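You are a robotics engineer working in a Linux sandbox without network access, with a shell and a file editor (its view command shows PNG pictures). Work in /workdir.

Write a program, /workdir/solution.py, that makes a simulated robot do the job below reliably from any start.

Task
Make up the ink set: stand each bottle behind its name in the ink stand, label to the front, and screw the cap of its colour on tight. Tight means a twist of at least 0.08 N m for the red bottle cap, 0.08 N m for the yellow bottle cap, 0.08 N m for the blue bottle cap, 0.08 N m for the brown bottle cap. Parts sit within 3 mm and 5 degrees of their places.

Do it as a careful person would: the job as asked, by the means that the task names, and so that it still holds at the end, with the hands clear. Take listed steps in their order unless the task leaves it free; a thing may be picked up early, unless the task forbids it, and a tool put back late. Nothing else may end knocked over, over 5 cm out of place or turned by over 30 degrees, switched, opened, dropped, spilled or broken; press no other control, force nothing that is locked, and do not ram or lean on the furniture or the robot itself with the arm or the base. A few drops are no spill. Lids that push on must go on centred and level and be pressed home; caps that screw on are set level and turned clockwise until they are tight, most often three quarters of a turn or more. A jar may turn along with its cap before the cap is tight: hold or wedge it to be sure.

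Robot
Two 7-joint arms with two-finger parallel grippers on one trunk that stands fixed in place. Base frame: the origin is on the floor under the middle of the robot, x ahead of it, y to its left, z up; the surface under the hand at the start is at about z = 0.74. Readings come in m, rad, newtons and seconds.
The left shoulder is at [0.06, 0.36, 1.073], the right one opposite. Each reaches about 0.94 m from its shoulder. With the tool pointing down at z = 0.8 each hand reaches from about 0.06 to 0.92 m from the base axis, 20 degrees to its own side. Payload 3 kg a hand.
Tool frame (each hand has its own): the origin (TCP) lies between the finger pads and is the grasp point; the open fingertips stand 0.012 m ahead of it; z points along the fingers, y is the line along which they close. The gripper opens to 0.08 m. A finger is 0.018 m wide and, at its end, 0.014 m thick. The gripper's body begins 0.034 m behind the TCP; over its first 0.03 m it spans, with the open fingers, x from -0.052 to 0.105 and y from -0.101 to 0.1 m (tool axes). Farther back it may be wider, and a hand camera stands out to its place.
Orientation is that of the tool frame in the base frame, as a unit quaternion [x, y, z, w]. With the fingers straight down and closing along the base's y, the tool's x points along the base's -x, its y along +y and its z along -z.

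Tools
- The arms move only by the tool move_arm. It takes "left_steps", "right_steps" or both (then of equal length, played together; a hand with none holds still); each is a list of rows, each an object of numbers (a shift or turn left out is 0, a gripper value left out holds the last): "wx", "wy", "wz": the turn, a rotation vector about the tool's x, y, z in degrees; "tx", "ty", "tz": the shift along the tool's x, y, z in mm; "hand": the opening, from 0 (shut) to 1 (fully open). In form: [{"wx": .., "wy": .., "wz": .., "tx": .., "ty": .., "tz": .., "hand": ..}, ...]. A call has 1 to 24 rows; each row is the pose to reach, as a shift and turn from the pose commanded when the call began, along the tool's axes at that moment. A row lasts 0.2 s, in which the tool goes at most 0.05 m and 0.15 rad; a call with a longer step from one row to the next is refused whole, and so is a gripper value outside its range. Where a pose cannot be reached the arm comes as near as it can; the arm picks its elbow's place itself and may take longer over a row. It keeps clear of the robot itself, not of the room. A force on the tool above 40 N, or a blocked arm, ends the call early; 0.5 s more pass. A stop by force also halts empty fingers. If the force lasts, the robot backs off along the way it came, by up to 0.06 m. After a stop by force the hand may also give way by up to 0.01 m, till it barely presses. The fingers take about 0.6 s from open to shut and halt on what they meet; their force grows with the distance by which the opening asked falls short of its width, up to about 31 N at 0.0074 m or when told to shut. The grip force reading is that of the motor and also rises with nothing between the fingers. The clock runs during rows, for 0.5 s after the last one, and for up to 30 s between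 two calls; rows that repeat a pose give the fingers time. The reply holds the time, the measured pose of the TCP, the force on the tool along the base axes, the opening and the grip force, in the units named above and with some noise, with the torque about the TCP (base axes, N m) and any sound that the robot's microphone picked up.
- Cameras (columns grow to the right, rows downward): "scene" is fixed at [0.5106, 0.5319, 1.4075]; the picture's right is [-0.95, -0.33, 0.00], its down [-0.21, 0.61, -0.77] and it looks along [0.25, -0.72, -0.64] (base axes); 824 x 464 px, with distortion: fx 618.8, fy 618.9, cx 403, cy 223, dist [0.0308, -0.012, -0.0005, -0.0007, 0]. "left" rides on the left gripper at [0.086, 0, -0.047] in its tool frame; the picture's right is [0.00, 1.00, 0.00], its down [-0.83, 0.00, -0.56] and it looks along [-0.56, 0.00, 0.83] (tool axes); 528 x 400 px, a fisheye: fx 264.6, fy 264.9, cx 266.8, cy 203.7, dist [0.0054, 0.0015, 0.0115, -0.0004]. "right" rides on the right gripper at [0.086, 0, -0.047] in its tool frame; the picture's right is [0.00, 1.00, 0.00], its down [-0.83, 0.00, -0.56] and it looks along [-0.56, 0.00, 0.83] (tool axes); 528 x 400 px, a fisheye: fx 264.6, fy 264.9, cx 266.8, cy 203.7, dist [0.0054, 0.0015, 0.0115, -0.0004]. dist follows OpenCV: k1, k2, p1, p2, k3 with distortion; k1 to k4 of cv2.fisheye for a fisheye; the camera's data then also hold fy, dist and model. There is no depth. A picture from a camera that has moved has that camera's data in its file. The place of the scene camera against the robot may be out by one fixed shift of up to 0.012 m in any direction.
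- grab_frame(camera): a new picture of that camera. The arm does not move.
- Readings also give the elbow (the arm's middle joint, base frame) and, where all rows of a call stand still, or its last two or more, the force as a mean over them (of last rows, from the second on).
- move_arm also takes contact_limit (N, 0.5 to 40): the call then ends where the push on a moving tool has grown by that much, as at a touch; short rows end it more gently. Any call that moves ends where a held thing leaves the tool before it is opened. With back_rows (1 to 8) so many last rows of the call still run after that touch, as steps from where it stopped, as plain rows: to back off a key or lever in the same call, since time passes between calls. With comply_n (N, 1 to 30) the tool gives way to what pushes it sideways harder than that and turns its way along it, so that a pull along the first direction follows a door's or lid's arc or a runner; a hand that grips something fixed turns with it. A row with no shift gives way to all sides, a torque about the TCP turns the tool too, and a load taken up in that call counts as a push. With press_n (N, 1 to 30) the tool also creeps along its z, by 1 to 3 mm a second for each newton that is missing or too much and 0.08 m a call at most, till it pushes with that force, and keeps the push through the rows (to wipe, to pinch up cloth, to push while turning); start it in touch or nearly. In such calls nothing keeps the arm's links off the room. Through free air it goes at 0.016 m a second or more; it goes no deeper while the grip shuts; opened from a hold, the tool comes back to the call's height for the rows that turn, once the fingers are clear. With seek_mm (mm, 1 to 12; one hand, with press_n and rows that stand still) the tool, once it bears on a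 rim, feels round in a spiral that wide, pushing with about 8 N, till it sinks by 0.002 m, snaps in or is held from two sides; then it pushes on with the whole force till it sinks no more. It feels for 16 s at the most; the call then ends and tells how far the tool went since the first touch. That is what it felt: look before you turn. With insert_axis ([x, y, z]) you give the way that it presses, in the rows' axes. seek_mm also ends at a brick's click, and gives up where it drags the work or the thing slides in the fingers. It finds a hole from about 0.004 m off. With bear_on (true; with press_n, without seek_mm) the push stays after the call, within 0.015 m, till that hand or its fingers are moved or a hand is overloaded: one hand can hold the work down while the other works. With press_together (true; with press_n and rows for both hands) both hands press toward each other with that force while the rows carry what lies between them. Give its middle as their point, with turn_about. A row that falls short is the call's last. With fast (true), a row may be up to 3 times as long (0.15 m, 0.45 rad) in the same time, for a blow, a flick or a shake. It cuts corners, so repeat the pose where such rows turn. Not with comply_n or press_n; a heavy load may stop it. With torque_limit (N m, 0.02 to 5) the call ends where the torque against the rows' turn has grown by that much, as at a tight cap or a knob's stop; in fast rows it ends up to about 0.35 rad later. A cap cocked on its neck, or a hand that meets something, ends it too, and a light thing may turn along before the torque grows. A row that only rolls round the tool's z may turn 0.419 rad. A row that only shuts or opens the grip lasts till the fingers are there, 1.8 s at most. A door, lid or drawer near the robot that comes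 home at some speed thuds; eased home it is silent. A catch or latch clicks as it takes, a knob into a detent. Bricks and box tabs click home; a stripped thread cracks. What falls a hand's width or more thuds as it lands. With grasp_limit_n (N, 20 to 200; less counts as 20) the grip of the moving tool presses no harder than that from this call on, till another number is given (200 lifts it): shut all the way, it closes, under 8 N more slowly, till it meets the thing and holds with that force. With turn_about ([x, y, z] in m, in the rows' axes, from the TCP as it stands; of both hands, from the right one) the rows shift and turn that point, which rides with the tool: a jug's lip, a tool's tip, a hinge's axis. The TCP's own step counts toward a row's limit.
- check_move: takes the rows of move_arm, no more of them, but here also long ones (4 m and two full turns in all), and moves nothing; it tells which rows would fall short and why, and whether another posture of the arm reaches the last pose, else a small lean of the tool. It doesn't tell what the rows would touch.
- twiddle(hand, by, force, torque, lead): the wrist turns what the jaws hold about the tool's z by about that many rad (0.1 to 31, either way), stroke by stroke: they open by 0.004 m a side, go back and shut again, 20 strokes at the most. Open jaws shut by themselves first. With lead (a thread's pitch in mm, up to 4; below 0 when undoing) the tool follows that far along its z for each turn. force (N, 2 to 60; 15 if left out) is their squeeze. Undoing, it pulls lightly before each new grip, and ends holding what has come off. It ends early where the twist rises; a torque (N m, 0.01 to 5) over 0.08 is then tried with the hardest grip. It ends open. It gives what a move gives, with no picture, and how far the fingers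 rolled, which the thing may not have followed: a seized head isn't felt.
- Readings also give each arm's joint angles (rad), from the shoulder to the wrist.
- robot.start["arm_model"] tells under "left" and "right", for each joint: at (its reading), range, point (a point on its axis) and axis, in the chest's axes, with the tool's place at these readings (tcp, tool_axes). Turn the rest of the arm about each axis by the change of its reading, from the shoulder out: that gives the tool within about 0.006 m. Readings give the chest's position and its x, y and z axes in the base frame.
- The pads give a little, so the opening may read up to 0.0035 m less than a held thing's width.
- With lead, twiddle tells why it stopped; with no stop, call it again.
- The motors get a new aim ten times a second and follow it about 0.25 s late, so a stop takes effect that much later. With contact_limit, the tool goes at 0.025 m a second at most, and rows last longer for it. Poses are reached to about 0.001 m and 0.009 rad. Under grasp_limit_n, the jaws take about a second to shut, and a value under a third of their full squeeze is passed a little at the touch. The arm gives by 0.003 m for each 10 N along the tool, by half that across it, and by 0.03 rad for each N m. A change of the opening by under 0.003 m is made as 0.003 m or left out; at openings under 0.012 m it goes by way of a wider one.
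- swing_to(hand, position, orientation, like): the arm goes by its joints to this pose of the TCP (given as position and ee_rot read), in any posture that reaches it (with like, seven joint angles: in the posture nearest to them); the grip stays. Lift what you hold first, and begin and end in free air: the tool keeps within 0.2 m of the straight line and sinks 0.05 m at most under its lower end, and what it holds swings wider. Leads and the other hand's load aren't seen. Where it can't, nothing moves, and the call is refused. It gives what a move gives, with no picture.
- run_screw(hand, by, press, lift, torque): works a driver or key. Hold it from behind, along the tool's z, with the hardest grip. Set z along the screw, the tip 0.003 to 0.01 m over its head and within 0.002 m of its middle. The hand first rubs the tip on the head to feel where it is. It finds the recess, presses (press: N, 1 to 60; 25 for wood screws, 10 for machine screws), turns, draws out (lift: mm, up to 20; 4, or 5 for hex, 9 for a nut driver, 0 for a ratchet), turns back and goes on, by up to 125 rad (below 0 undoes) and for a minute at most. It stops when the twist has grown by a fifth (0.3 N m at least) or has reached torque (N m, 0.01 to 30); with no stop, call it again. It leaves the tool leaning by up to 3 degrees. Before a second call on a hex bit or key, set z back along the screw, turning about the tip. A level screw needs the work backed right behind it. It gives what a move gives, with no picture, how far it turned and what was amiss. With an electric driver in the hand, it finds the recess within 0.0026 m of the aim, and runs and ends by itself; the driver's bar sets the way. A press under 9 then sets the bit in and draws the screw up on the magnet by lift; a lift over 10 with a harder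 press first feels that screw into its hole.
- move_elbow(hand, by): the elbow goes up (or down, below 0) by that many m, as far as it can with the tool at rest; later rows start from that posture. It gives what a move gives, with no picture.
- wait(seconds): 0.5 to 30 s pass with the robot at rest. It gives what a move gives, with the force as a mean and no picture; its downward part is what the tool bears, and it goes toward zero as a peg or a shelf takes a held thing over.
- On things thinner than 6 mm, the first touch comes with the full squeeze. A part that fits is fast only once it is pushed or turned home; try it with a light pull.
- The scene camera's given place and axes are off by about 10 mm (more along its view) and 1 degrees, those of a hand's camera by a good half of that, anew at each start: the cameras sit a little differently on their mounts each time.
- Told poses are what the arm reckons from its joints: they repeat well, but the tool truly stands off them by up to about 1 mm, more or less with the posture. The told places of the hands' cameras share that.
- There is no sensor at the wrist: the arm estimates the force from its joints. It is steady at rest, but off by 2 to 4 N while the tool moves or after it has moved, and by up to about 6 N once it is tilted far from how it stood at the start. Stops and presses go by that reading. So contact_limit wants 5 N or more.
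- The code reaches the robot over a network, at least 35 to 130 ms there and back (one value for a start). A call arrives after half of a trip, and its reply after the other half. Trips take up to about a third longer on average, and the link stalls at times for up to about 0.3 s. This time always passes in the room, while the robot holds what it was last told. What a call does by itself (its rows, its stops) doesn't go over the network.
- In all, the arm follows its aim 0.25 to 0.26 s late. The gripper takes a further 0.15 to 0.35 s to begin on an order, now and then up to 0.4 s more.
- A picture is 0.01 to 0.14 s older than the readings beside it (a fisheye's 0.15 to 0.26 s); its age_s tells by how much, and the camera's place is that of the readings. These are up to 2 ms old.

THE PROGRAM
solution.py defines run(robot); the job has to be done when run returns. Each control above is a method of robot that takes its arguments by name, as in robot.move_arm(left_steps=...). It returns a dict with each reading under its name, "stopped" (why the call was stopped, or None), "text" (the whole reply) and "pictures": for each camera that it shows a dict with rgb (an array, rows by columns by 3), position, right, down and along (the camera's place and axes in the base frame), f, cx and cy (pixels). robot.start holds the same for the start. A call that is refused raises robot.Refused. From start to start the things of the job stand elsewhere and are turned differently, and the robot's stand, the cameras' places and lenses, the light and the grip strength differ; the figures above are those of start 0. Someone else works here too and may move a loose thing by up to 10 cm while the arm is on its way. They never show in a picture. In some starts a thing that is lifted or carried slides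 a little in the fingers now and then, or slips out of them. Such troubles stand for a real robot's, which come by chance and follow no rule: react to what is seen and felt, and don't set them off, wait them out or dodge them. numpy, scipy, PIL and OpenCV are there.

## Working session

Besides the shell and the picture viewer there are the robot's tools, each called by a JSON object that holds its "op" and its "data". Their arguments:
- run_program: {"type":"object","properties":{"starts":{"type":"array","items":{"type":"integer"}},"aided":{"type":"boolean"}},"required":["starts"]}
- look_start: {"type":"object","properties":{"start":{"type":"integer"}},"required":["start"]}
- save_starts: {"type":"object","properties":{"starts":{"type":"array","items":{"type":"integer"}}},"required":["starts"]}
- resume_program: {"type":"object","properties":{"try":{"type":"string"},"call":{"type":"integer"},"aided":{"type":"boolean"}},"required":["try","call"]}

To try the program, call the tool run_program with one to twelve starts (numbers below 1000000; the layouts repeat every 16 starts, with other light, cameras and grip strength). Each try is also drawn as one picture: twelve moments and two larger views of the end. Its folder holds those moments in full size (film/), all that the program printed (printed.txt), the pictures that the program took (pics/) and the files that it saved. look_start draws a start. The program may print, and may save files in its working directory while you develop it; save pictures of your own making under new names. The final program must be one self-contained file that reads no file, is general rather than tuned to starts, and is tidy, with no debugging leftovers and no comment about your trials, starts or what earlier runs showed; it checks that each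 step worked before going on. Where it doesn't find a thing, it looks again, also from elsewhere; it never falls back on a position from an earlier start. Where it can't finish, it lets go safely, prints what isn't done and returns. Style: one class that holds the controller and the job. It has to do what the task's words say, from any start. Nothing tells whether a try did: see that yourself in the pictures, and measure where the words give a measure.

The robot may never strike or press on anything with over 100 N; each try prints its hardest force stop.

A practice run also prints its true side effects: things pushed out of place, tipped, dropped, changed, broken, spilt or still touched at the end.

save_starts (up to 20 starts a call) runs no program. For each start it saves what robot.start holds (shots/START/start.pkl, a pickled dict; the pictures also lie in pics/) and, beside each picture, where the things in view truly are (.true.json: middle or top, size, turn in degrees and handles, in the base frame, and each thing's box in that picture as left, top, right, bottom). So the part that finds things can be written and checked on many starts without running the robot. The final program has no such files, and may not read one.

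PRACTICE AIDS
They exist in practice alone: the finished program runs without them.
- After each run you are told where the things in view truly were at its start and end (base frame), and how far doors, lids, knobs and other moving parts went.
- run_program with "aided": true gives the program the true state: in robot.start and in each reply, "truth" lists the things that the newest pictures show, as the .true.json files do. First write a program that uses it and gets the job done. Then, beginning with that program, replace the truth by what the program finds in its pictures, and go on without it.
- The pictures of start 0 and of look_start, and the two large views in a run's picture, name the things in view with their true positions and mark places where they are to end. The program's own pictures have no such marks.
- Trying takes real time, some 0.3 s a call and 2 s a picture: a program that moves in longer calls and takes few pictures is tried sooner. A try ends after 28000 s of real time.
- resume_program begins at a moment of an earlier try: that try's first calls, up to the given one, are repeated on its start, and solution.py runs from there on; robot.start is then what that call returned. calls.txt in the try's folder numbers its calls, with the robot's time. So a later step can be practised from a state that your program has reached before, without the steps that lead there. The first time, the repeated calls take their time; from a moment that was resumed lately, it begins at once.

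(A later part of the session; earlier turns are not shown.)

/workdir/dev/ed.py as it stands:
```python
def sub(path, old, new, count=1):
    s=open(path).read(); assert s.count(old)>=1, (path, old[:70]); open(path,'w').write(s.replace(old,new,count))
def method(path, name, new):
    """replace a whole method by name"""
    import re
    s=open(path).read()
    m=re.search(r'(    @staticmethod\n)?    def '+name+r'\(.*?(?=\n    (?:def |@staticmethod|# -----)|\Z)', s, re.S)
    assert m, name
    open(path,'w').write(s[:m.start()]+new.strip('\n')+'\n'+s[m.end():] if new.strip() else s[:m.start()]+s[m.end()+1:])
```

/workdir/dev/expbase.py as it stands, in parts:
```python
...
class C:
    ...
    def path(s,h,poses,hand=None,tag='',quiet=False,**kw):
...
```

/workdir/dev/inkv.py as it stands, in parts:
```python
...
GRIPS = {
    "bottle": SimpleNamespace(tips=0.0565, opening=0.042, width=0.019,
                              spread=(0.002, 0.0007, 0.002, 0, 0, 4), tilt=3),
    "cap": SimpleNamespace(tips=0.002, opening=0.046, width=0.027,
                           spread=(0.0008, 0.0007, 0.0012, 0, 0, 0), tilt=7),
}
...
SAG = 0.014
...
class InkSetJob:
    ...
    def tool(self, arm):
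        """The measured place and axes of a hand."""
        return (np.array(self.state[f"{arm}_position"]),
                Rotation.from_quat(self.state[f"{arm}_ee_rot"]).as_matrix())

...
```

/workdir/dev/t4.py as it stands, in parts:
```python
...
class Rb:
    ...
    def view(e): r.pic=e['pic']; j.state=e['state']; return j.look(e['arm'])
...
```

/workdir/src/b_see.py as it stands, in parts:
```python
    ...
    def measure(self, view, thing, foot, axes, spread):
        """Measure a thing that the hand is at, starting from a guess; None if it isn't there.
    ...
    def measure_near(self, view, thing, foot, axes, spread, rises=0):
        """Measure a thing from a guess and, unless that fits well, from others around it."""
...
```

```bash
cd /workdir && cat src/d_job.py
```

```text
    # ---------------------------------------------------------------- finding the way about

    @staticmethod
    def viewpoint(arm, point, height, turn=0):
        """A pose as nearly over a point as the arm reaches, turned from the arm's direction."""
        reach = (point - SHOULDERS[arm])[:2]
        place = SHOULDERS[arm][:2] + unit(reach) * min(np.linalg.norm(reach), 0.78)
        return np.array([*place, height, bearing(reach) + turn, 0, 0])

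    def find_stand(self):
        """Look over the bench with both hands till the stand is seen; gives the pictures."""
        views, best = [], 0
        for x, y, height in ((0.58, 0.18, 1.0), (0.66, 0.16, 0.98), (0.54, 0.3, 1.05)):
            for arm, side in ARMS.items():
                self.move(arm, np.array([x, side * y, height, -10 * side, 15, 0]))
                views.append(self.look(arm))
                self.park(arm)
                score, stand = self.search_stand(views[-1])
                if score > max(best, 0.55):
                    best, self.stand = score, stand
            if best:
                return views
        raise RuntimeError("the ink stand is not to be seen")

    def calibrate(self, arm):
        """Find how a hand's camera sits on its mount from several pictures of the stand."""
        for height in (0.905, 0.93):
            front = self.on_stand((-0.04, 0, 0))
            poses = [self.viewpoint(arm, front, height, turn) for turn in (-55, 0, 55)]
            leant = poses[1] * (1, 1, 1, 0.5, 1, 1) + (0, 0, -0.02, 0, 18, 0)
            leant[:3] += turn_z(poses[1][3]) @ (0.03, 0, 0)
            views, pads = [], []
            for pose, opening in zip((*poses, leant), (0.08, 0.02, 0.08, 0.04)):
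                self.grip(arm, opening)
                self.move(arm, pose)
                views.append(self.look(arm))
                pad = placed(PAD_EDGES, (0, self.opening(arm) / 2, 0), np.eye(3))
                pads.append(placed(np.vstack([pad, pad * (1, -1, 1)]), *self.tool(arm)))
            self.park(arm)
            if self.fit_mount(views, pads):
                return views
        raise RuntimeError(f"the {arm} camera does not make out the stand")

    def get_bearings(self):
        """Measure the stand, the cameras and the leaflet, and note the bottles and caps."""
        for arm in reversed(ARMS):
            self.park(arm)
        overviews = self.find_stand()
        close_views = self.calibrate("right") + self.calibrate("left")
        for view in overviews + close_views:
            self.balance(view)
        self.read_tags(close_views)
        self.locate_leaflet(overviews)
        for view in overviews + close_views:
            self.note(view)

    def look_from(self, arm, pose):
        """Note what shows from a pose, if the hand gets there."""
        if self.travel(arm, pose):
            self.note(self.look(arm))

    def search(self, things):
        """Look from more and more places till the things have been found."""
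        for height, turn in ((0.93, 0), (0.89, 70), (0.89, -70)):
            spots = self.on_stand(lattice((-0.14, -0.02), (0.24, 0.08, -0.08, -0.24), 0))
            spots = list(spots.reshape(-1, 3))
            while spots and any(thing.foot is None for thing in things):
                hand = min(self.pose.values(), key=lambda pose: pose[2])
                spot = spots.pop(np.argmin(np.linalg.norm(spots - hand[:3], axis=1)))
                arm = "left" if spot[1] > 0 else "right"
                self.look_from(arm, self.viewpoint(arm, spot, height, turn))

    def find_label(self, bottle):
        """Take the camera round a bottle till its label shows."""
        for turn in (90, 0, -90, -180, -135, -45, 45):
            if bottle.foot is None or bottle.heading is not None:
                return
            arm = "left" if bottle.foot[1] > -0.05 else "right"
            self.look_from(arm, self.viewpoint(arm, bottle.foot, 0.865, turn * ARMS[arm]))

    # ---------------------------------------------------------------- picking and placing

    def pick(self, plan):
        """Come down on a thing, looking again on the way, and grip it; tells whether it is held."""
        arm, thing, pose = plan.arm, plan.thing, plan.pick.copy()
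        opening = GRIPS[thing.kind].opening
        self.grip(arm, opening)
        if not self.travel(arm, raised(pose, 0.06)):
            return False
        self.note(self.look(arm))
        for height in (0.026, 0):
            if thing.foot is None or np.linalg.norm((thing.foot - pose[:3])[:2]) > 0.008:
                return False
            pose[:2] = thing.foot[:2]
            clear = self.possible(arm, pose[None], self.hand_boxes(opening),
                                  self.obstacles(without=[thing], spare=0.001))[0]
            if not (clear and self.move(arm, raised(pose, height), contact_limit=TOUCH)):
                return False
            if height:
                fit = self.measure_near(self.look(arm), thing, thing.foot,
                                        turn_z(thing.heading or 0), ON_BENCH)
                thing.foot, thing.heading = (fit.foot, fit.heading) if fit else (None, None)
        self.grip(arm, 0)
        if self.holds(arm, thing) and self.take_measure(arm, thing):
            return True
        self.grip(arm, opening)
        self.lose(thing)
        return False

    def take_measure(self, arm, thing):
        """Record how a thing that still stands upright sits in the closed hand."""
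        view = self.look(arm)
        place, axes = self.tool(arm)
        centred = thing.foot - axes[:, 1] * ((thing.foot - place) @ axes[:, 1])
        fit = self.measure_near(view, thing, centred, turn_z(thing.heading or 0),
                                GRIPS[thing.kind].spread)
        if fit:
            thing.stage = "held"
            self.held = SimpleNamespace(arm=arm, thing=thing, foot=(fit.foot - place) @ axes,
                                        axes=axes.T @ fit.axes)
        return bool(fit)

    def check_load(self, view):
        """Measure anew how the load sits in the fingers; tells whether it was made out."""
        thing, grip = self.held.thing, GRIPS[self.held.thing.kind]
        fit = self.measure_near(view, thing, *self.load_frame(), grip.spread,
                                rises=np.linspace(0, -SAG, 6))
        if not fit:
            return False
        tilting = np.add(grip.spread, (0, 0, 0, 0.5, 4, 0))
        tilted = self.measure(view, thing, fit.foot, fit.axes, tilting) or fit
        if tilted.axes[:, 2] @ fit.axes[:, 2] < np.cos(np.radians(grip.tilt)):
            fit = tilted
        place, axes = self.tool(view.arm)
        self.held.foot, self.held.axes = (fit.foot - place) @ axes, axes.T @ fit.axes
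        return True

    def pose_for(self, pose, foot, heading):
        """The pose near the given one in which the load stands upright on `foot`."""
        pose = pose.copy()
        for _ in range(2):
            axes = orientation(pose) @ self.held.axes
            pose[4] += np.degrees(np.arcsin(axes[:, 2] @ turn_z(pose[3])[:, 0]))
            if self.held.thing.kind == "bottle":
                pose[3] += wrap(heading - bearing(axes[:, 0]))
        pose[:3] = foot - orientation(pose) @ self.held.foot
        return pose

    @staticmethod
    def lose(thing):
        """Note that a thing is not where it was thought to be and has to be looked for."""
        thing.stage, thing.foot, thing.heading = "loose", None, None

    def still_held(self):
        """Whether there is a load; one that has slipped out is looked for from above."""
        if self.held and self.opening(self.held.arm) < 0.008:
            arm, thing, self.held = self.held.arm, self.held.thing, None
            self.lose(thing)
            self.grip(arm, GRIPS[thing.kind].opening)
            self.move(arm, raised(self.pose[arm], 0.06))
            self.note(self.look(arm))
        return self.held is not None

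    def release(self, stage, opening):
        arm, thing = self.held.arm, self.held.thing
        thing.foot, axes = self.load_frame()
        thing.stage, thing.seen_from = stage, np.inf
        thing.heading = bearing(axes[:, 0]) if thing.kind == "bottle" else None
        if stage == "loose":
            thing.foot[2] = BENCH
        self.grip(arm, opening)
        self.held = None
        self.move(arm, raised(self.pose[arm], 0.03), step=0.015)

    def lower(self, pose):
        """Gently lower the load till it is borne; gives how far it stays above the pose."""
        arm = self.held.arm
        self.move(arm, raised(pose, -0.003), step=0.0015, rest=0, contact_limit=TOUCH)
        return self.tool(arm)[0][2] - pose[2]

    def put_down(self, pose, foot, heading):
        """Stand the load on the bench."""
        arm = self.held.arm
        arrived = self.travel(arm, raised(self.pose_for(pose, foot, heading), SAG + 0.003))
        if not (self.still_held() and arrived):
            return
        self.check_load(self.look(arm))
        pose = self.pose_for(pose, foot, heading)
        self.move(arm, raised(pose, 0.012))
        if self.still_held():
            self.lower(pose)
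        if self.still_held():
            self.release("loose", GRIPS[self.held.thing.kind].opening)

    def line_up(self, plan, hover, nudge):
        """Measure load and stand, and hover over the load's place; gives its pose there or None."""
        view = self.look(plan.arm)
        if not (self.still_held() and self.check_load(view)):
            return None
        rise = self.refit_stand(view)
        foot = self.pocket(plan.thing.colour, plan.target.foot[2] + rise)
        pose = self.pose_for(plan.put, foot + turn_z(plan.put[3]) @ nudge, self.stand[3])
        if not self.possible(plan.arm, pose[None], self.hand_boxes(self.opening(plan.arm)),
                             self.around_home(plan.thing))[0]:
            return None
        self.settle(plan.arm, raised(pose, hover))
        return pose if self.still_held() else None

    def seat_bottle(self, plan):
        """Lower the held bottle into its pocket, easing it in where it catches."""
        arm, depth = plan.arm, STAND_TOP - POCKET_FLOOR
        pose = self.pose_for(plan.put, plan.target.foot, plan.target.heading)
        if not self.travel(arm, raised(pose, depth + SAG + 0.002)):
            return
        for nudge in NUDGES:
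            pose = self.line_up(plan, depth + 0.005, nudge)
            if pose is None:
                return
            left = self.lower(pose)
            for _ in range(2):
                if not self.still_held() or not SEATED < left < depth - 0.001:
                    break
                self.move(arm, *raised(pose, left) + EASING, step=0.003, rest=0)
                left = self.lower(pose)
            if not self.still_held():
                return
            if left <= SEATED:
                self.release("placed", STROKE_OPENING)
                self.check_bottle(self.look(arm), plan.thing)
                return
            self.move(arm, raised(pose, depth + 0.007), step=0.01)

    def check_bottle(self, view, bottle):
        """See that a bottle stands right down in its pocket; else it counts as loose again."""
        rise = self.refit_stand(view)
        bottle.foot, bottle.heading = self.pocket(bottle.colour, POCKET_FLOOR), self.stand[3]
        fit = self.measure_near(view, bottle, bottle.foot + (0, 0, rise), turn_z(bottle.heading),
                                AT_HOME, rises=(0, 0.004, 0.008))
        if fit and fit.foot[2] - rise > POCKET_FLOOR + SEATED:
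            bottle.stage, bottle.foot = "loose", fit.foot

    def set_cap(self, plan):
        """Set the held cap level on its bottle's neck and start it on the thread."""
        arm, hover = plan.arm, 0.012
        above = raised(self.pose_for(plan.put, plan.target.foot, 0), hover + 0.006)
        if not self.travel(arm, above):
            return
        for nudge in NUDGES:
            pose = self.line_up(plan, hover, nudge)
            if pose is None:
                return
            left = self.lower(pose)
            if not self.still_held():
                return
            if left < -0.002:
                self.lose(self.things["bottle", plan.thing.colour])
                return
            if left <= SEATED:
                # The thread may have taken, and lifting the cap now would lift the bottle.
                turned = raised(pose, left - THREAD_PITCH / 12) - (0, 0, 0, 30, 0, 0)
                clear = self.possible(arm, between([pose, turned], 0.01, 5),
                                      self.hand_boxes(STROKE_OPENING), self.around_home(plan.thing))
                self.move(arm, turned if clear.all() else raised(pose, left), rest=0)
                self.release("placed", STROKE_OPENING)
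                return
            self.move(arm, raised(pose, hover + 0.004), step=0.01)

    def transfer(self, plan):
        """Carry out a plan; what can't be delivered is stood back where it came from."""
        arm, thing = plan.arm, plan.thing
        thing.tries += 1
        if not self.pick(plan):
            self.move(arm, raised(self.pose[arm], 0.04))
            if thing.foot is None:
                self.note(self.look(arm))
            return
        self.move(arm, raised(self.pose[arm], 0.012), step=0.006, rest=0)
        if self.still_held() and self.holds(arm, thing):
            if not plan.target.fixed:
                self.put_down(plan.put, plan.target.foot, plan.target.heading)
            elif thing.kind == "bottle":
                self.seat_bottle(plan)
            else:
                self.set_cap(plan)
        if self.still_held():
            self.put_down(plan.pick, plan.source.foot, plan.source.heading)
        if self.still_held():
            raise RuntimeError(f"no way to put the {thing.colour} {thing.kind} down")

    # ---------------------------------------------------------------- screwing

    def cap_lift(self, arm, cap):
        """How far a cap on its bottle is from being screwed home; None if it isn't there."""
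        view = self.look(arm)
        home = CAP_HOME + self.refit_stand(view)
        feet = self.pocket(cap.colour, home) + lattice(0, 0, np.arange(0, 0.009, 0.002))
        fit = self.measure_best(view, cap, feet, np.eye(3), AT_HOME)
        if fit is None:
            return None
        cap.foot = self.pocket(cap.colour, fit.foot[2])
        return fit.foot[2] - home

    def stroke(self, arm, cap, start, end, force):
        """Grip a cap, turn it and let go; gives the twist that it bore, or None if it is gone.

        The twist is the amount by which the torque on the hand drops as the fingers open.
        """
        self.move(arm, start, rest=0)
        self.grip(arm, 0, force)
        gripped = self.holds(arm, cap)
        if gripped:
            self.move(arm, end, rest=0)
        torque = self.robot.wait(seconds=0.5)[f"{arm}_wrist_torque"][2]
        self.grip(arm, STROKE_OPENING)
        return torque - self.state[f"{arm}_wrist_torque"][2] if gripped else None

    def tighten(self, arm, cap, start, end, lift):
        """Turn a cap through its lift and on till it bears the twist; tells whether it does."""
        sweep = start[3] - end[3]
        short = end + (start - end) * min(20 / sweep, 1)
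        needed = 360 * lift / THREAD_PITCH + 60
        for turned in np.arange(sweep, max(needed, 0) + 600, sweep):
            force = 20 if turned < needed + 360 else 200
            twists = [self.stroke(arm, cap, start, end, force)]
            if twists[0] is None:
                return False
            if turned >= needed:
                twists += [self.stroke(arm, cap, short, end, force) or 0 for _ in range(2)]
                if np.median(twists) > TIGHT:
                    return True
        return False

    def screw(self, cap):
        """Turn a cap stroke by stroke till it is felt to be tight and seen to be down."""
        cap.tries += 1
        arm, start, end = self.plan_strokes(cap)
        self.grip(arm, STROKE_OPENING)
        if not self.travel(arm, raised(start, 0.03)):
            return
        lift = self.cap_lift(arm, cap)
        if lift is None:
            self.lose(cap)
            return
        start[:2] = end[:2] = cap.foot[:2]
        self.settle(arm, raised(start, 0.025))
        tight = (self.move(arm, start, contact_limit=TOUCH)
                 and self.tighten(arm, cap, start, end, lift))
        self.move(arm, raised(self.pose[arm], 0.03), step=0.015)
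        lift = self.cap_lift(arm, cap)
        if tight and lift is not None and lift < 0.003:
            cap.stage = "tight"

    # ---------------------------------------------------------------- the job

    def pending(self, kind, stage):
        return [thing for thing in self.things.values()
                if (thing.kind, thing.stage) == (kind, stage) and thing.tries < TRIES
                and (kind == "bottle" or self.things["bottle", thing.colour].stage == "placed")]

    def suppose_home(self, thing):
        """Take it that a thing which is nowhere on the bench has dropped into its place.

        The next step with it begins with a close look, which bears that out or not.
        """
        thing.tries += 2
        thing.foot = self.home(thing).foot
        if thing.kind == "bottle":
            thing.heading = self.stand[3]
        else:
            thing.stage = "placed"

    def advance(self):
        """Take the next step: bottles first, then cap after cap. Tells whether there was one."""
        bottles = self.pending("bottle", "loose")
        if not bottles and self.pending("cap", "placed"):
            self.screw(self.pending("cap", "placed")[0])
            return True
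        things = bottles or self.pending("cap", "loose")
        if not things:
            return False
        self.search(things)
        for thing in things:
            if thing.foot is None:
                self.suppose_home(thing)
            elif thing.kind == "bottle":
                self.find_label(thing)
        known = [thing for thing in things if thing.stage == "loose" and thing.foot is not None
                 and (thing.kind == "cap" or thing.heading is not None)]
        plan = self.plan(known) if known else None
        if plan:
            self.transfer(plan)
        else:
            for thing in things:
                if thing.stage == "loose":
                    self.lose(thing)
                    thing.tries += 2
        return True

    def let_go(self):
        """Stand a load down where it is and take both hands away."""
        if self.held:
            arm = self.held.arm
            self.lower(raised(self.pose[arm], BENCH - self.load_frame()[0][2]))
            self.release("loose", GRIPS[self.held.thing.kind].opening)
        for arm in sorted(ARMS, key=lambda arm: self.pose[arm][2]):
            self.park(arm)

    def run(self):
        try:
            self.get_bearings()
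            while self.advance():
                pass
        except (RuntimeError, self.robot.Refused) as error:
            print(f"Stopped: {error}")
        self.let_go()
        goals = {"bottle": ("placed", "in its pocket"), "cap": ("tight", "screwed on tight")}
        undone = [f"the {thing.colour} {thing.kind} is not {goals[thing.kind][1]}"
                  for thing in self.things.values() if thing.stage != goals[thing.kind][0]]
        print("Not done: " + "; ".join(undone) if undone else "The ink set is made up.")
```

```bash
cd /workdir && sed -n 140,240p src/b_see.py | head -5; grep -n "def " src/b_see.py; sed -n 52,150p src/b_see.py
```

```text
            rgb = self.sample(view.rgb, self.project(view, points))
            wood = np.minimum(rgb[..., 0], rgb[..., 0] - rgb[..., 2] + 90)
            scores = cv2.matchTemplate(wood, template, cv2.TM_CCOEFF_NORMED)
            row, column = np.unravel_index(scores.argmax(), scores.shape)
            matches.append((scores[row, column], np.append(points[row + 20, column + 60], yaw)))
4:    def look(self, arm):
17:    def balance(self, view):
28:    def camera(self, view):
34:    def project(self, view, points):
43:    def sample(image, pixels):
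49:    def tones(self, view, points):
52:    def visible(self, view, points, screens=()):
70:    def find_edges(self, view, edges, reach, channel):
94:    def fit(self, views, model, guess, spread, reaches, channel=None, screens=()):
109:            def misses(values):
129:    def search_stand(self, view):
147:    def fit_mount(self, views, pads):
158:        def model(values, view):
182:    def refit_stand(self, view):
195:    def screens(self, without=()):
203:    def read_tags(self, views):
216:    def locate_leaflet(self, views):
242:    def mismatch(tones, kind, colour):
248:    def colour_at(self, view, kind, foot, screens):
263:    def fit_thing(self, view, kind, foot, axes, spread, search, screens, label=False, azimuth=0):
274:        def posed(values):
278:        def model(values, _):
290:    def measure(self, view, thing, foot, axes, spread):
305:    def measure_best(self, view, thing, feet, axes, spread):
310:    def measure_near(self, view, thing, foot, axes, spread, rises=0):
319:    def label_heading(self, view, foot, screens):
336:    def in_sight(self, view, kind, feet, screens):
345:    def candidates(self, view, thing, screens):
370:    def recognise(self, view, thing, foot, screens, share):
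378:    def note(self, view):
406:    def record(self, view, thing, foot, screens):
    def visible(self, view, points, screens=()):
        """Which points are in the picture and hidden by neither the hand nor the screens."""
        pixels = self.project(view, points)
        height, width = view.rgb.shape[:2]
        seen = ((pixels > 4) & (pixels < (width - 5, height - 5))).all(-1)
        seen &= np.linalg.norm((pixels - view.centre) / view.focal, axis=-1) < 1.04
        eye = self.camera(view)[0]
        rays = (points[seen] - eye).T
        free = np.ones(rays.shape[1], bool)
        for middle, *halves in (*view.hand, *screens):
            scale = halves / np.square(halves).sum(-1, keepdims=True)
            start, run = (scale @ (eye - middle))[:, None], scale @ rays + 1e-12
            enter = (-np.sign(run) - start) / run
            leave = ((np.sign(run) - start) / run).min(0)
            free &= (enter.max(0) > np.minimum(leave, 0.995)) | (leave < 0)
        seen[seen] = free
        return seen

    def find_edges(self, view, edges, reach, channel):
        """Search across each model edge for the picture's; gives its pixel, normal and contrast.

        With a channel (weights of red, green and blue) the inside has to be the brighter side.
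        """
        points, tangents, outward = np.swapaxes(edges, 0, 1)
        pixels = self.project(view, points)
        along = unit(self.project(view, points + 1e-4 * tangents) - pixels)
        normal = along[:, ::-1] * (1, -1)
        outside = self.project(view, points + 1e-4 * outward) - pixels
        normal *= np.sign((outside * normal).sum(-1, keepdims=True))
        steps = np.arange(-reach - 1.5, reach + 1.51, 0.5)
        lines = pixels[:, None] + steps[:, None] * normal[:, None]
        profile = sum(self.sample(view.rgb, lines + side * along[:, None]) for side in (-1, 0, 1))
        fall = (profile[:, :-4] + profile[:, 1:-3] - profile[:, 3:-1] - profile[:, 4:]) / 9
        fall = np.sqrt(np.square(fall).mean(-1)) if channel is None else fall @ channel
        steps, before, here, after = steps[3:-3], fall[:, :-2], fall[:, 1:-1], fall[:, 2:]
        contrast = np.maximum(here, 0) * (here >= before) * (here > after)
        best = np.argmax(contrast * np.exp(-0.5 * (steps / reach) ** 2), 1)
        at = np.arange(len(edges)), best
        bend = np.minimum(before[at] - 2 * here[at] + after[at], -1e-6)
        offset = steps[best] + np.clip(0.25 * (before[at] - after[at]) / bend, -0.5, 0.5)
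        return pixels + offset[:, None] * normal, normal, contrast[at]

    def fit(self, views, model, guess, spread, reaches, channel=None, screens=()):
        """Adjust a model's values, each within about its spread, till its edges meet the pictures'.

        Gives the values and, for each edge point in sight, whether it found its match.
        """
        spread = np.array(spread)
        change = np.zeros(len(spread) + 1)
        for reach in reaches:
            values = guess + change[:-1] * spread
            found = []
            for view in views:
                edges = model(values, view)
                seen = self.visible(view, edges[:, 0], screens)
                found.append((view, seen, *self.find_edges(view, edges[seen], reach, channel)))

            def misses(values):
                return np.concatenate([
                    ((self.project(view, model(values, view)[seen, 0]) - pixels) * normal).sum(-1)
                    for view, seen, pixels, normal, _ in found])

            trust = np.clip((np.concatenate([entry[-1] for entry in found]) - 2) / 6, 0, 1)
            miss = misses(values)
            # The last unknown is the amount by which blur moves all edges outward.
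            slopes = np.stack([(misses(values + nudge) - miss) * 100
                               for nudge in np.diag(spread / 100)] + [0.3 + 0 * miss], 1)
            miss = miss - slopes[:, :-1] @ change[:-1]
            for _ in range(5):
                weights = trust / (1 + ((miss + slopes @ change) / (0.22 * reach)) ** 2) ** 2
                normal_matrix = slopes.T @ (slopes * weights[:, None]) + np.eye(len(change))
                change = -np.linalg.solve(normal_matrix, slopes.T @ (weights * miss))
        matched = (abs(miss + slopes @ change) < 0.5 * reaches[-1]) & (trust > 0.25)
        return guess + change[:-1] * spread, matched

    # ---------------------------------------------------------------- the stand and the leaflet

    def search_stand(self, view):
        """The best match of the stand's top, with its four pockets, in a picture."""
        x, y, _ = lattice(np.arange(-20, 21) * 0.002, np.arange(-60, 61) * 0.002, 0).T
        holes = ((abs(x) < POCKET_WIDTH / 2)
                 & (abs(abs(abs(y) - POCKET_PITCH) - POCKET_PITCH / 2) < POCKET_WIDTH / 2))
        top = ((abs(x) < 0.03) & (abs(y) < 0.111) & ~holes).T
        template = cv2.GaussianBlur(top.astype(np.float32), (0, 0), 1)
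        area = lattice(np.arange(-0.32, 0.32, 0.002), np.arange(-0.5, 0.5, 0.002), STAND_TOP)
        matches = []
        for yaw in range(-24, 25, 4):
            points = area @ turn_z(yaw).T + (0.75, 0, 0)
            rgb = self.sample(view.rgb, self.project(view, points))
            wood = np.minimum(rgb[..., 0], rgb[..., 0] - rgb[..., 2] + 90)
            scores = cv2.matchTemplate(wood, template, cv2.TM_CCOEFF_NORMED)
            row, column = np.unravel_index(scores.argmax(), scores.shape)
            matches.append((scores[row, column], np.append(points[row + 20, column + 60], yaw)))
        return max(matches, key=lambda match: match[0])

    def fit_mount(self, views, pads):
        """Fit how a camera sits on its mount to the stand and to the pads in its pictures.

        The pads ride with the camera. The stand may seem shifted from one view to the next,
```

```bash
cd /workdir && cat dev/t17.py; cat dev/ed.py; cat dev/sum.sh; cat build.sh; cat dev/devtail.py; ls runs | tail -30
```

```text
import sys; sys.argv=[sys.argv[0],'01[67]*','cap']
exec(open('dev/t13.py').read().split("ONE=")[0])
import inspect,textwrap
extra=[]
for run,ks in (('017_start76',(74,77,78,82,83,86,89)),('017_start92',(65,66))):
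    for k in ks:
        j,v=at(run,k); j.robot=None; extra.append((j,v,true_of(run,k,j.things['cap','brown']),None))
src=textwrap.dedent(inspect.getsource(InkSetJob.find_edges))
def patch(g,ref,power):
    s=src.replace("fall = np.sqrt(np.square(fall).mean(-1)) if channel is None else fall @ channel",
     f"""
    if channel is None:
        m=fall.mean(-1); fall=np.sqrt(m**2+{g}**2*np.square(fall-m[...,None]).mean(-1))*np.maximum({ref}/(profile.mean((1,2))/3+10),1)[:,None]**{power}
    else: fall=fall@channel""".lstrip())
    d=dict(vars(inkv)); exec(s,d); InkSetJob.find_edges=d['find_edges']
rng=np.random.default_rng(0)
for p in [(1,1,1),(2,1,1),(3,1,1),(1,100,1),(2,100,1),(3,100,1),(2,100,.5),(3,100,.5),(4,100,.5)]:
    patch(*p); rows=[]; false=[]; hard=[]
    for run,i,key,seq in C+[(0,0,('cap','brown'),extra)]:
        row=[]
        for j,v,T,S in seq:
            th=j.things[key]; tf=np.array(T['centre'])-(0,0,.008); sc=j.screens(without=[th,j.things['bottle',key[1]]]); F=turn_z(j.pose[v.arm][3])
            sp=(.003,.003,0,0,0,0) if j.opening(v.arm)>.03 else (.002,.001,.002,0,0,0)
            f=j.fit_thing(v,'cap',tf,np.eye(3),sp,.003,sc,False,j.pose[v.arm][3])
            row.append((f.share*100,*((f.foot-tf)@F*1000)))
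            if i%3==0: false.append(100*j.fit_thing(v,'cap',tf+F@(.012*rng.choice([-1,1,3]),.01*rng.normal(),0),np.eye(3),sp,.003,sc,False,j.pose[v.arm][3]).share)
        if run: rows.append(row)
        else: hard=np.array(row)[:,0]
    r=np.array(rows); print(p,*[f"| {np.percentile(r[:,k,0],[0,10,50]).astype(int)} s{r[:,k,1].std():.2f}" for k in range(4)],'hard',hard.astype(int),'false',np.percentile(false,[50,90,100]).astype(int))
def sub(path, old, new, count=1):
    s=open(path).read(); assert s.count(old)>=1, (path, old[:70]); open(path,'w').write(s.replace(old,new,count))
def method(path, name, new):
    """replace a whole method by name"""
    import re
    s=open(path).read()
    m=re.search(r'(    @staticmethod\n)?    def '+name+r'\(.*?(?=\n    (?:def |@staticmethod|# -----)|\Z)', s, re.S)
    assert m, name
    open(path,'w').write(s[:m.start()]+new.strip('\n')+'\n'+s[m.end():] if new.strip() else s[:m.start()]+s[m.end()+1:])
#!/bin/bash
# notable events of runs
for r in "$@"; do echo "== $r"; grep -E "SLID|DROPPED|NO ROUTE|NOT SEEN|PICK = False|measure.* None|measure_best.*bottle|NO FIT|= False|Stopped|Error|LOWER.*= (0.00[2-9]|0.0[1-9]|-0.00[2-9])|PLAN .*= None|sound|thud" $r/trace.txt | cut -c1-${W:-170}; done
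#!/bin/bash
cd /workdir
cat src/a_head.py src/b_see.py src/c_move.py src/d_job.py > dev/inkv.py
if [ "$1" = final ]; then cat dev/inkv.py src/e_run.py > solution.py; else cat dev/inkv.py dev/devtail.py > solution.py; [ -n "$1" ] && echo "$1" >> solution.py; fi
python -c "import solution"


import pickle, time, traceback
np.set_printoptions(precision=1, suppress=True, linewidth=220)
def _f(v):
    if isinstance(v, SimpleNamespace):
        if hasattr(v, 'pick'): return f"plan({v.thing.colour} {v.thing.kind} {v.arm} {'home' if v.target.fixed else 'spot'} {_f(v.pick)} -> {_f(v.put)})"
        if hasattr(v, 'kind'): return f"{v.colour} {v.kind}"
        if hasattr(v, 'share'): return f"fit({v.foot*1000} h{v.heading or 0:.1f} tilt{np.degrees(v.axes[:2,2])} n{v.count} {v.share:.2f})"
        if hasattr(v, 'rgb'): return f"view{v.index}"
        return 'ns'
    if isinstance(v, np.ndarray):
        if v.shape == (6,): return str(v * [1000, 1000, 1000, 1, 1, 1])
        if v.shape == (3,): return str(v * 1000)
        return 'arr'
    if isinstance(v, (float, np.floating)): return f"{v:.4f}"
    if isinstance(v, (list, tuple)): return '(' + ','.join(_f(a) for a in v) + ')'
    return str(v)
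class Dev(InkSetJob):
    depth = 0
    def __init__(self, robot):
        super().__init__(robot); self.log = []
    def say(self, *a): print(f"{self.state['t']:6.1f}", ' ' * self.depth, *a)
    def look(self, arm):
        robot = self.robot; job = self
        class Tap:
            def grab_frame(s, camera):
                o = robot.grab_frame(camera=camera)
                snap = pickle.dumps({k: v for k, v in job.__dict__.items() if k not in ('robot', 'log', 'state')})
                job.log.append((arm, dict(o), dict({k: v for k, v in job.state.items() if k != 'pictures'}, snap=snap))); return o
        self.robot = Tap()
        try: view = super().look(arm)
        finally: self.robot = robot
        view.index = len(self.log) - 1
        return view
    def move(self, arm, *goals, **kw):
        ok = super().move(arm, *goals, **kw)
        o = self.state
        extra = [l[:120] for l in o['text'].split('\n') if not l.startswith(('t:', 'left', 'right', 'chest', 'stopped'))]
        if not ok or extra or 'torque_limit' in kw:
            p, R = self.tool(arm)
            self.say('MOVE', arm, ok, _f(goals[-1]), 'err', (p - goals[-1][:3]) * 1000, Rotation.from_matrix(R @ orientation(goals[-1]).T).as_rotvec(degrees=True), 'F', o[arm + '_ft_force'], 'Tz', o[arm + '_wrist_torque'][2], 'op', o[arm + '_opening'], (o['stopped'] or '')[:70], extra or '')
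        return ok
    def note(self, view):
        before = {k: (t.foot, t.heading) for k, t in self.things.items()}
        super().note(view)
        for k, t in self.things.items():
            f, h = before[k]
            if (f is None) != (t.foot is None) or (f is not None and np.linalg.norm(f - t.foot) > 0.006) or (h is None) != (t.heading is None):
                self.say('NOTE', _f(view), _f(t), _f(f), '->', _f(t.foot), _f(t.heading))
    def check_load(self, view):
        f, R = self.held.foot, self.held.axes
        ok = super().check_load(view)
        now = self.true_in_hand(self.held.thing, view.arm)
        if now is not None and self.gripped is not None:
            d = self.tool(view.arm)[1] @ (now[0] - self.gripped[0]) * 1000
            if np.linalg.norm(d) > 1.8 or now[1] > 2: self.say('TRUE SLIDE', _f(self.held.thing), _f(view), d, 'tilt', now[1])
        if not ok or np.linalg.norm(f - self.held.foot) > 0.0015 or Rotation.from_matrix(self.held.axes @ R.T).magnitude() > 0.04:
            A = self.tool(view.arm)[1]
            self.say('SLID' if ok else 'LOAD NOT SEEN', _f(view), A @ (self.held.foot - f) * 1000, Rotation.from_matrix(A @ self.held.axes @ R.T @ A.T).as_rotvec(degrees=True))
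        return ok
    def true_in_hand(self, thing, arm):
        name = thing.colour if thing.kind == 'cap' else dict(red='madder', yellow='weld', blue='woad', brown='walnut')[thing.colour]
        T = [t for t in self.log[-1][1].get('truth', []) if t['name'].startswith(name)]
        p, R = self.tool(arm)
        return ((np.array(T[0]['centre']) - p) @ R, T[0]['tilt']) if T else None
    def take_measure(self, arm, thing):
        r = super().take_measure(arm, thing); self.gripped = self.true_in_hand(thing, arm); return r
    def still_held(self):
        h = self.held
        if h and not self.holds(h.arm, h.thing): self.say('DROPPED' if self.opening(h.arm) < 0.008 else 'HANGING', _f(h.thing), _f(self.pose[h.arm]), self.opening(h.arm))
        return super().still_held()
    def refit_stand(self, view):
        s = self.stand; r = super().refit_stand(view); self.say('stand', _f(view), (self.stand - s + (0, 0, r, 0)) * [1000, 1000, 1000, 1] if s is not self.stand else 'NO FIT'); return r
    def route(self, arm, goal):
        w = super().route(arm, goal)
        if w is None: self.say('NO ROUTE', arm, _f(self.pose[arm]), _f(goal))
        return w
    def measure(self, view, thing, *a, **k):
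        r = super().measure(view, thing, *a, **k)
        if not self.quiet: self.say('measure', _f(view), _f(thing), _f(r))
        return r
    quiet = False
    def measure_best(self, view, thing, *a, **k):
        self.quiet = True; r = super().measure_best(view, thing, *a, **k); self.quiet = False
        self.say('measure_best', _f(view), _f(thing), _f(r)); return r
    def stroke(self, *a):
        r = super().stroke(*a); self.twists = getattr(self, 'twists', []) + [r and round(r, 2)]; return r
    def tighten0(self, *a):
        self.twists = []; r = InkSetJob.tighten(self, *a); self.say('TWISTS', self.twists); return r
    def line_up(self, plan, *a, **k):
        r = super().line_up(plan, *a, **k)
        if r is not None and 'truth' in self.robot.start:
            T = {t['name']: t for t in self.robot.grab_frame(camera=plan.arm)['truth']}
            self.T = {**getattr(self, 'T', {}), **T}
            st = [t for n, t in self.T.items() if n.startswith('ink stand')]
            me = [t for n, t in T.items() if n.startswith(plan.thing.colour if plan.thing.kind == 'cap' else dict(red='madder', yellow='weld', blue='woad', brown='walnut')[plan.thing.colour])]
            if st and me:
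                c = np.array(st[0]['centre'])[:2] + (0, self.slots[plan.thing.colour] * POCKET_PITCH)
                self.say('TRUE OFFSET', _f(plan.thing), plan.arm, _f(r), (np.array(me[0]['centre'])[:2] - c) * 1000, me[0]['yaw'], me[0]['tilt'], 'z', me[0]['centre'][2])
            else: self.say('TRUE ?', list(T))
        return r
def _trace(name):
    base = getattr(InkSetJob, name)
    def method(self, *a, **k):
        self.depth += 1; t = time.process_time()
        try: r = base(self, *a, **k)
        finally: self.depth -= 1
        self.say(name.upper(), *[_f(v) for v in a if not hasattr(v, 'pick')], '=', _f(r) if name not in ('calibrate', 'find_stand') else (self.stand * [1000, 1000, 1000, 1], self.mount[a[0]] * 1000 if a else ''), f"cpu {time.process_time()-t:.1f}" if name == 'plan' else '')
        return r
    setattr(Dev, name, method)
for _n in ['plan', 'pick', 'lower', 'check_bottle', 'plan_strokes', 'cap_lift', 'screw', 'calibrate', 'find_stand', 'release', 'look_from']: _trace(_n)
Dev.tighten = Dev.tighten0
INJECT = {}
class Dropper:
    """opens the fingers at a random row of a carry"""
    def __init__(self, robot):
        self.robot = robot; self.start = robot.start; self.Refused = robot.Refused; self.held = None; self.count = {'cap': 0, 'bottle': 0}
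        self.rng = np.random.default_rng(int(abs(robot.start['left_position'][0] * 1e4 + robot.start['right_position'][1] * 1e7)) + INJECT.get('seed', 0))
    def __getattr__(self, n): return getattr(self.robot, n)
    def move_arm(self, **k):
        job = self.job
        if job.held is not self.held:
            self.held = job.held; self.left = None
            if job.held and self.count[job.held.thing.kind] < INJECT.get(job.held.thing.kind, 0) and job.held.thing.tries == 1:
                self.left = self.rng.uniform(*INJECT.get('rows', (0, 1)))
        rows = job.held and k.get(job.held.arm + '_steps')
        if rows and self.left is not None and 'hand' not in rows[0] and job.carrying:
            if True:
                key = job.held.arm + '_steps'; th = job.held.thing
                n = int(self.left * job.carrying) - job.done
                job.done += len(rows)
                if n < len(rows):
                    self.left = None; self.count[th.kind] += 1; n = max(n - 1, 0)
                    k[key] = rows[:n] + [dict(r, hand=0.6) for r in rows[n:n + 4]]
                    self.robot.move_arm(**k); self.robot.wait(seconds=1.5)
                    o = dict(self.robot.move_arm(**{key: [{'hand': 0}]})); o['stopped'] = 'injected drop'
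                    if 'truth' in self.start:
                        name = th.colour if th.kind == 'cap' else dict(red='madder', yellow='weld', blue='woad', brown='walnut')[th.colour]
                        T = [t for c in ('scene', job.held.arm) for t in self.robot.grab_frame(camera=c)['truth'] if t['name'].startswith(name)]
                        job.say('INJECTED', th.colour, th.kind, 'hand', job.off_stand(np.array(o[job.held.arm + '_position'])) * 1000, [(job.off_stand(np.array(t['centre'])) * 1000, t['tilt'], t['yaw']) for t in T[:1]])
                    return o
        return self.robot.move_arm(**k)
_move = Dev.move
def _carry(self, arm, *goals, **kw):
    self.carrying = len(between([self.pose[arm], *goals], kw['step'], 8)) + 2 if self.held and len(goals) == 4 else 0; self.done = 0
    return _move(self, arm, *goals, **kw)
Dev.move = _carry
def run(robot):
    import sys, io, contextlib
    if INJECT: robot = Dropper(robot)
    job = Dev(robot)
    if INJECT: robot.job = job
    buffer = io.StringIO()
    try:
        with contextlib.redirect_stdout(buffer):
            try: job.run()
            except Exception: print(traceback.format_exc())
    finally:
        text = buffer.getvalue(); open('trace.txt', 'w').write(text)
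        pickle.dump(job.log, open('log.pkl', 'wb'))
        print({w: text.count(w) for w in ['SLID ', 'TRUE SLIDE', 'DROPPED', 'NO ROUTE', 'NOT SEEN', 'PICK = False', 'LOOK_FROM', 'LOWER']}, text.strip().split('\n')[-1][:300])
014_start22
014_start23
015_start24
015_start25
015_start26
015_start27
016_start48
016_start49
016_start50
016_start51
016_start52
016_start53
016_start54
016_start55
016_start56
016_start57
016_start58
016_start60
017_start59
017_start61
017_start62
017_start63
017_start64
017_start66
017_start68
017_start69
017_start71
017_start73
017_start76
017_start92
```

```bash
cd /workdir && cat > /tmp/e1.py <<'EOF'
import sys; sys.path.insert(0,'dev')
from ed import *
sub('src/b_see.py','''        With a channel (weights of red, green and blue) the inside has to be the brighter side.
''','''        With a channel (weights of red, green and blue) the inside has to be the brighter side.
        Without one any change counts, above all one of hue, and the more so in the shade.
''')
sub('src/b_see.py','''        fall = np.sqrt(np.square(fall).mean(-1)) if channel is None else fall @ channel
''','''        if channel is None:
            shade = np.maximum(300 / (profile.mean((1, 2)) + 30), 1)
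            fall = np.hypot(fall.mean(-1), 2.5 * fall.std(-1)) * shade[:, None]
        else:
            fall = fall @ channel
''')
sub('src/d_job.py','''            self.held = SimpleNamespace(arm=arm, thing=thing, foot=(fit.foot - place) @ axes,
                                        axes=axes.T @ fit.axes)
''','''            foot, turn = (fit.foot - place) @ axes, axes.T @ fit.axes
            self.held = SimpleNamespace(arm=arm, thing=thing, foot=foot, axes=turn,
                                        gripped=(foot, turn))
''')
method('src/d_job.py','check_load','''
    def check_load(self, view):
        """Measure how the load has moved since it was gripped; tells whether it was made out."""
        thing, grip = self.held.thing, GRIPS[self.held.thing.kind]
        (place, axes), (foot, turn) = self.tool(view.arm), self.held.gripped
        fit = self.measure_near(view, thing, place + axes @ foot, axes @ turn, grip.spread,
                                rises=np.linspace(0, -SAG, 6))
        if not fit:
            return False
        tilting = np.add(grip.spread, (0, 0, 0, 0.5, 4, 0))
        tilted = self.measure(view, thing, fit.foot, fit.axes, tilting) or fit
        if tilted.axes[:, 2] @ fit.axes[:, 2] < np.cos(np.radians(grip.tilt)):
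            fit = tilted
        self.held.foot, self.held.axes = (fit.foot - place) @ axes, axes.T @ fit.axes
        return True
''')
sub('src/d_job.py','SEATED < left < depth - 0.001:','SEATED < left < depth - 0.0005:')
EOF
python /tmp/e1.py && ./build.sh && cat dev/t13.py && cat dev/t12.py
```

```text
# chained replay of pick -> grip -> hover, variants against truth
import sys,pickle,glob,os,re; sys.path.insert(0,'dev')
from replay import *
import inkv, copy
np.set_printoptions(precision=1)
def chains(pat):
  out=[]
  for run in sorted(os.path.basename(r) for r in glob.glob('runs/'+pat)):
    if len(log(run))<20: continue
    M={a:recal(run,a) for a in ARMS}
    H=[pickle.loads(e[2]['snap'])['held'] for e in log(run)]
    for i,h in enumerate(H):
        if not h or H[i-1] or h.thing.kind!=KIND: continue
        seq=[]
        for k in range(i-3,i+1):
            j,v=at(run,k); j.mount=M; j.robot=None; seq.append((j,v,true_of(run,k,h.thing),[x for x in log(run)[k][1]['truth'] if x['name']=='ink stand']))
        if all(s[2] for s in seq) and seq[-1][0].opening(h.arm)>.015: out.append((run,i,(h.thing.kind,h.thing.colour),seq))
  return out
KIND=sys.argv[2]
C=chains(sys.argv[1])
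def near(j,v,th,foot,axes,spread,shifts,enough):
    best=None
    for s in shifts:
        f=j.measure(v,th,foot+turn_z(j.pose[v.arm][3])@s,axes,spread)
        if f and (not best or f.count>best.count+2): best=f
        if best and best.share>enough: break
    return best
ONE=[(0,0,0)]; AH=[(0,0,0),(-.003,0,0),(.003,0,0)]
def variant(name,pick=AH,gs=GRIPS[KIND].spread,gsh=ONE,hs=GRIPS[KIND].spread,hsh=ONE,enough=.85,verbose=False):
    rows=[]
    for run,i,key,seq in C:
        seq=[(copy.deepcopy(j),v,T,S) for j,v,T,S in seq]
        j,v,T,_=seq[0]; j.note(v); th=j.things[key]; foot,head=th.foot,th.heading
        if foot is None: print(run,i,'lost'); continue
        F=turn_z(j.pose[v.arm][3]); half=(0,0,.035 if KIND=='bottle' else .008)
        e0=(foot-T['centre']+half)@F
        j,v,T,_=seq[1]; f=near(j,v,j.things[key],foot,turn_z(head or 0),ON_BENCH,pick,.85)
        if not f: print(run,i,'pick none'); continue
        e1=(f.foot-T['centre']+half)@F
        j,v,T,_=seq[2]; p,R=j.tool(v.arm); c=f.foot-R[:,1]*((f.foot-p)@R[:,1])
        g=near(j,v,j.things[key],c,f.axes,gs,gsh,.85)
        if not g: print(run,i,'grip none'); continue
        e2=(g.foot-T['centre']+half)@F; hf,ha=(g.foot-p)@R,R.T@g.axes
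        j,v,T,S=seq[3]; j.held.foot,j.held.axes=hf,ha; f0,a0=j.load_frame(); F=turn_z(j.pose[v.arm][3])
        if not S or f0[2]<.77: continue
        h=near(j,v,j.held.thing,f0,a0,hs,hsh,enough)
        if not h: print(run,i,'hover none'); continue
        rise=j.refit_stand(v); ts=np.array(S[0]['centre']); ref=np.array(T['centre'])-half+j.pocket(key[1],rise)-np.array([ts[0],ts[1]+j.slots[key[1]]*POCKET_PITCH,0])
        rows.append(np.array([e0,e1,e2,(f0-ref)@F,(h.foot-ref)@F])*1000)
        if verbose and abs(rows[-1][3:]).max()>1.5: print(run[4:],i,key[1],j.pose[v.arm][4:].round(),*rows[-1],'%.2f %.2f %.2f'%(f.share,g.share,h.share))
    r=np.array(rows); print(name,len(r))
    for k,n in enumerate(['note','pick','grip','kept','fresh']):
        if verbose or k>1: print('   ',n,r[:,k].mean(0),'sd',np.round(r[:,k].std(0),2).tolist(),'max',abs(r[:,k]).max(0))
near=lambda j,v,th,foot,axes,spread,shifts,enough: j.measure_near(v,th,foot,axes,spread,np.linspace(0,-SAG,6) if j.held else 0)
if __name__=='__main__':
  variant('base',verbose=True)
  variant('z.5 / .5',gs=(.002,.0007,.0005,0,0,4),hs=(.0005,.0007,.0005,0,0,4))
  variant('z.3 / .3',gs=(.001,.0007,.0003,0,0,4),hs=(.0003,.0007,.0003,0,0,4))
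  variant('.5 .5',gs=(.0005,.0007,.0005,0,0,4),hs=(.0005,.0007,.001,0,0,4))
# replay in-hand checks, cap lifts and bottle checks against truth
import sys,pickle,glob,os,re; sys.path.insert(0,'dev')
from replay import *
np.set_printoptions(precision=1)
rows=[]; lifts=[]
for run in sorted(os.path.basename(r) for r in glob.glob('runs/'+sys.argv[1])):
  if len(log(run))<20: continue
  M={a:recal(run,a) for a in ARMS}
  txt=open(f'runs/{run}/trace.txt').read()
  for i,(a,o,s) in enumerate(log(run)):
    h=pickle.loads(s['snap'])['held']
    if not h: continue
    j,v=at(run,i); j.mount=M; th=j.held.thing; T=true_of(run,i,th); S=[x for x in o['truth'] if x['name']=='ink stand']
    if not T or j.opening(a)<.008: continue
    F=turn_z(j.pose[a][3]); f0,ax0=j.load_frame()
    fit=j.measure_near(v,th,f0,ax0,GRIPS[th.kind].spread,rises=np.linspace(0,-SAG,6))
    if not fit: print(run,i,th.kind,th.colour,'NONE'); continue
    t=j.measure(v,th,fit.foot,fit.axes,np.add(GRIPS[th.kind].spread,(0,0,0,.5,4,0))) or fit
    tilt=np.degrees(np.arccos(min(t.axes[:,2]@fit.axes[:,2],1)))
    tf=np.array(T['centre'])-(0,0,.035 if th.kind=='bottle' else .008)
    e=(fit.foot-tf)
    if S and f0[2]>.77:
        rise=j.refit_stand(v); ts=np.array(S[0]['centre'])
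        e=e-(j.pocket(th.colour,rise)-np.array([ts[0],ts[1]+j.slots[th.colour]*POCKET_PITCH,0]))
        rows.append((th.kind=='cap',tilt,fit.share,*(e@F*1000)))
    if np.linalg.norm(e)>.002 or tilt>2.5 or fit.share<.7 or np.linalg.norm(fit.foot-f0)>.002: print(run,i,th.kind,th.colour,'err',e@F*1000,'moved',(fit.foot-f0)@F*1000,'tilt %.1f'%tilt,fit.count,'%.2f'%fit.share)
  for m in re.finditer(r'measure_\w+ view(\d+) (\w+) cap.*\n.*CAP_LIFT',txt):
    i=int(m[1]); j,v=at(run,i); j.mount=M; th=j.things['cap',m[2]]; j.look=lambda arm:v; T=true_of(run,i,th)
    near=j.measure_best; R=[]
    j.measure_best=lambda *a,**k:(R.append(near(*a,**k)),R[-1])[1]
    l=j.cap_lift(v.arm,th)
    if l is None or not T: print(run,i,m[2],'lift',l,T and T['centre']); continue
    lifts.append((COLOURS.index(m[2]),R[0].share,l*1000-(T['centre'][2]-.813)*1000))
    if abs(lifts[-1][2])>1.3: print(run,i,m[2],'lift %.1f'%(l*1000),T['centre'],R[0].share)
r=np.array(rows)
for c in (0,1): k=r[r[:,0]==c]; print('cap' if c else 'bottle',len(k),'tilt',np.percentile(k[:,1],[50,90,100]),'share',np.percentile(k[:,2],[0,10,50])*100,'err',k[:,3:].mean(0),k[:,3:].std(0))
r=np.array(lifts)
for c in range(4): k=r[r[:,0]==c]; print(COLOURS[c],len(k),np.percentile(k[:,1],[0,10,50])*100,np.percentile(k[:,2],[0,50,100]))
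```

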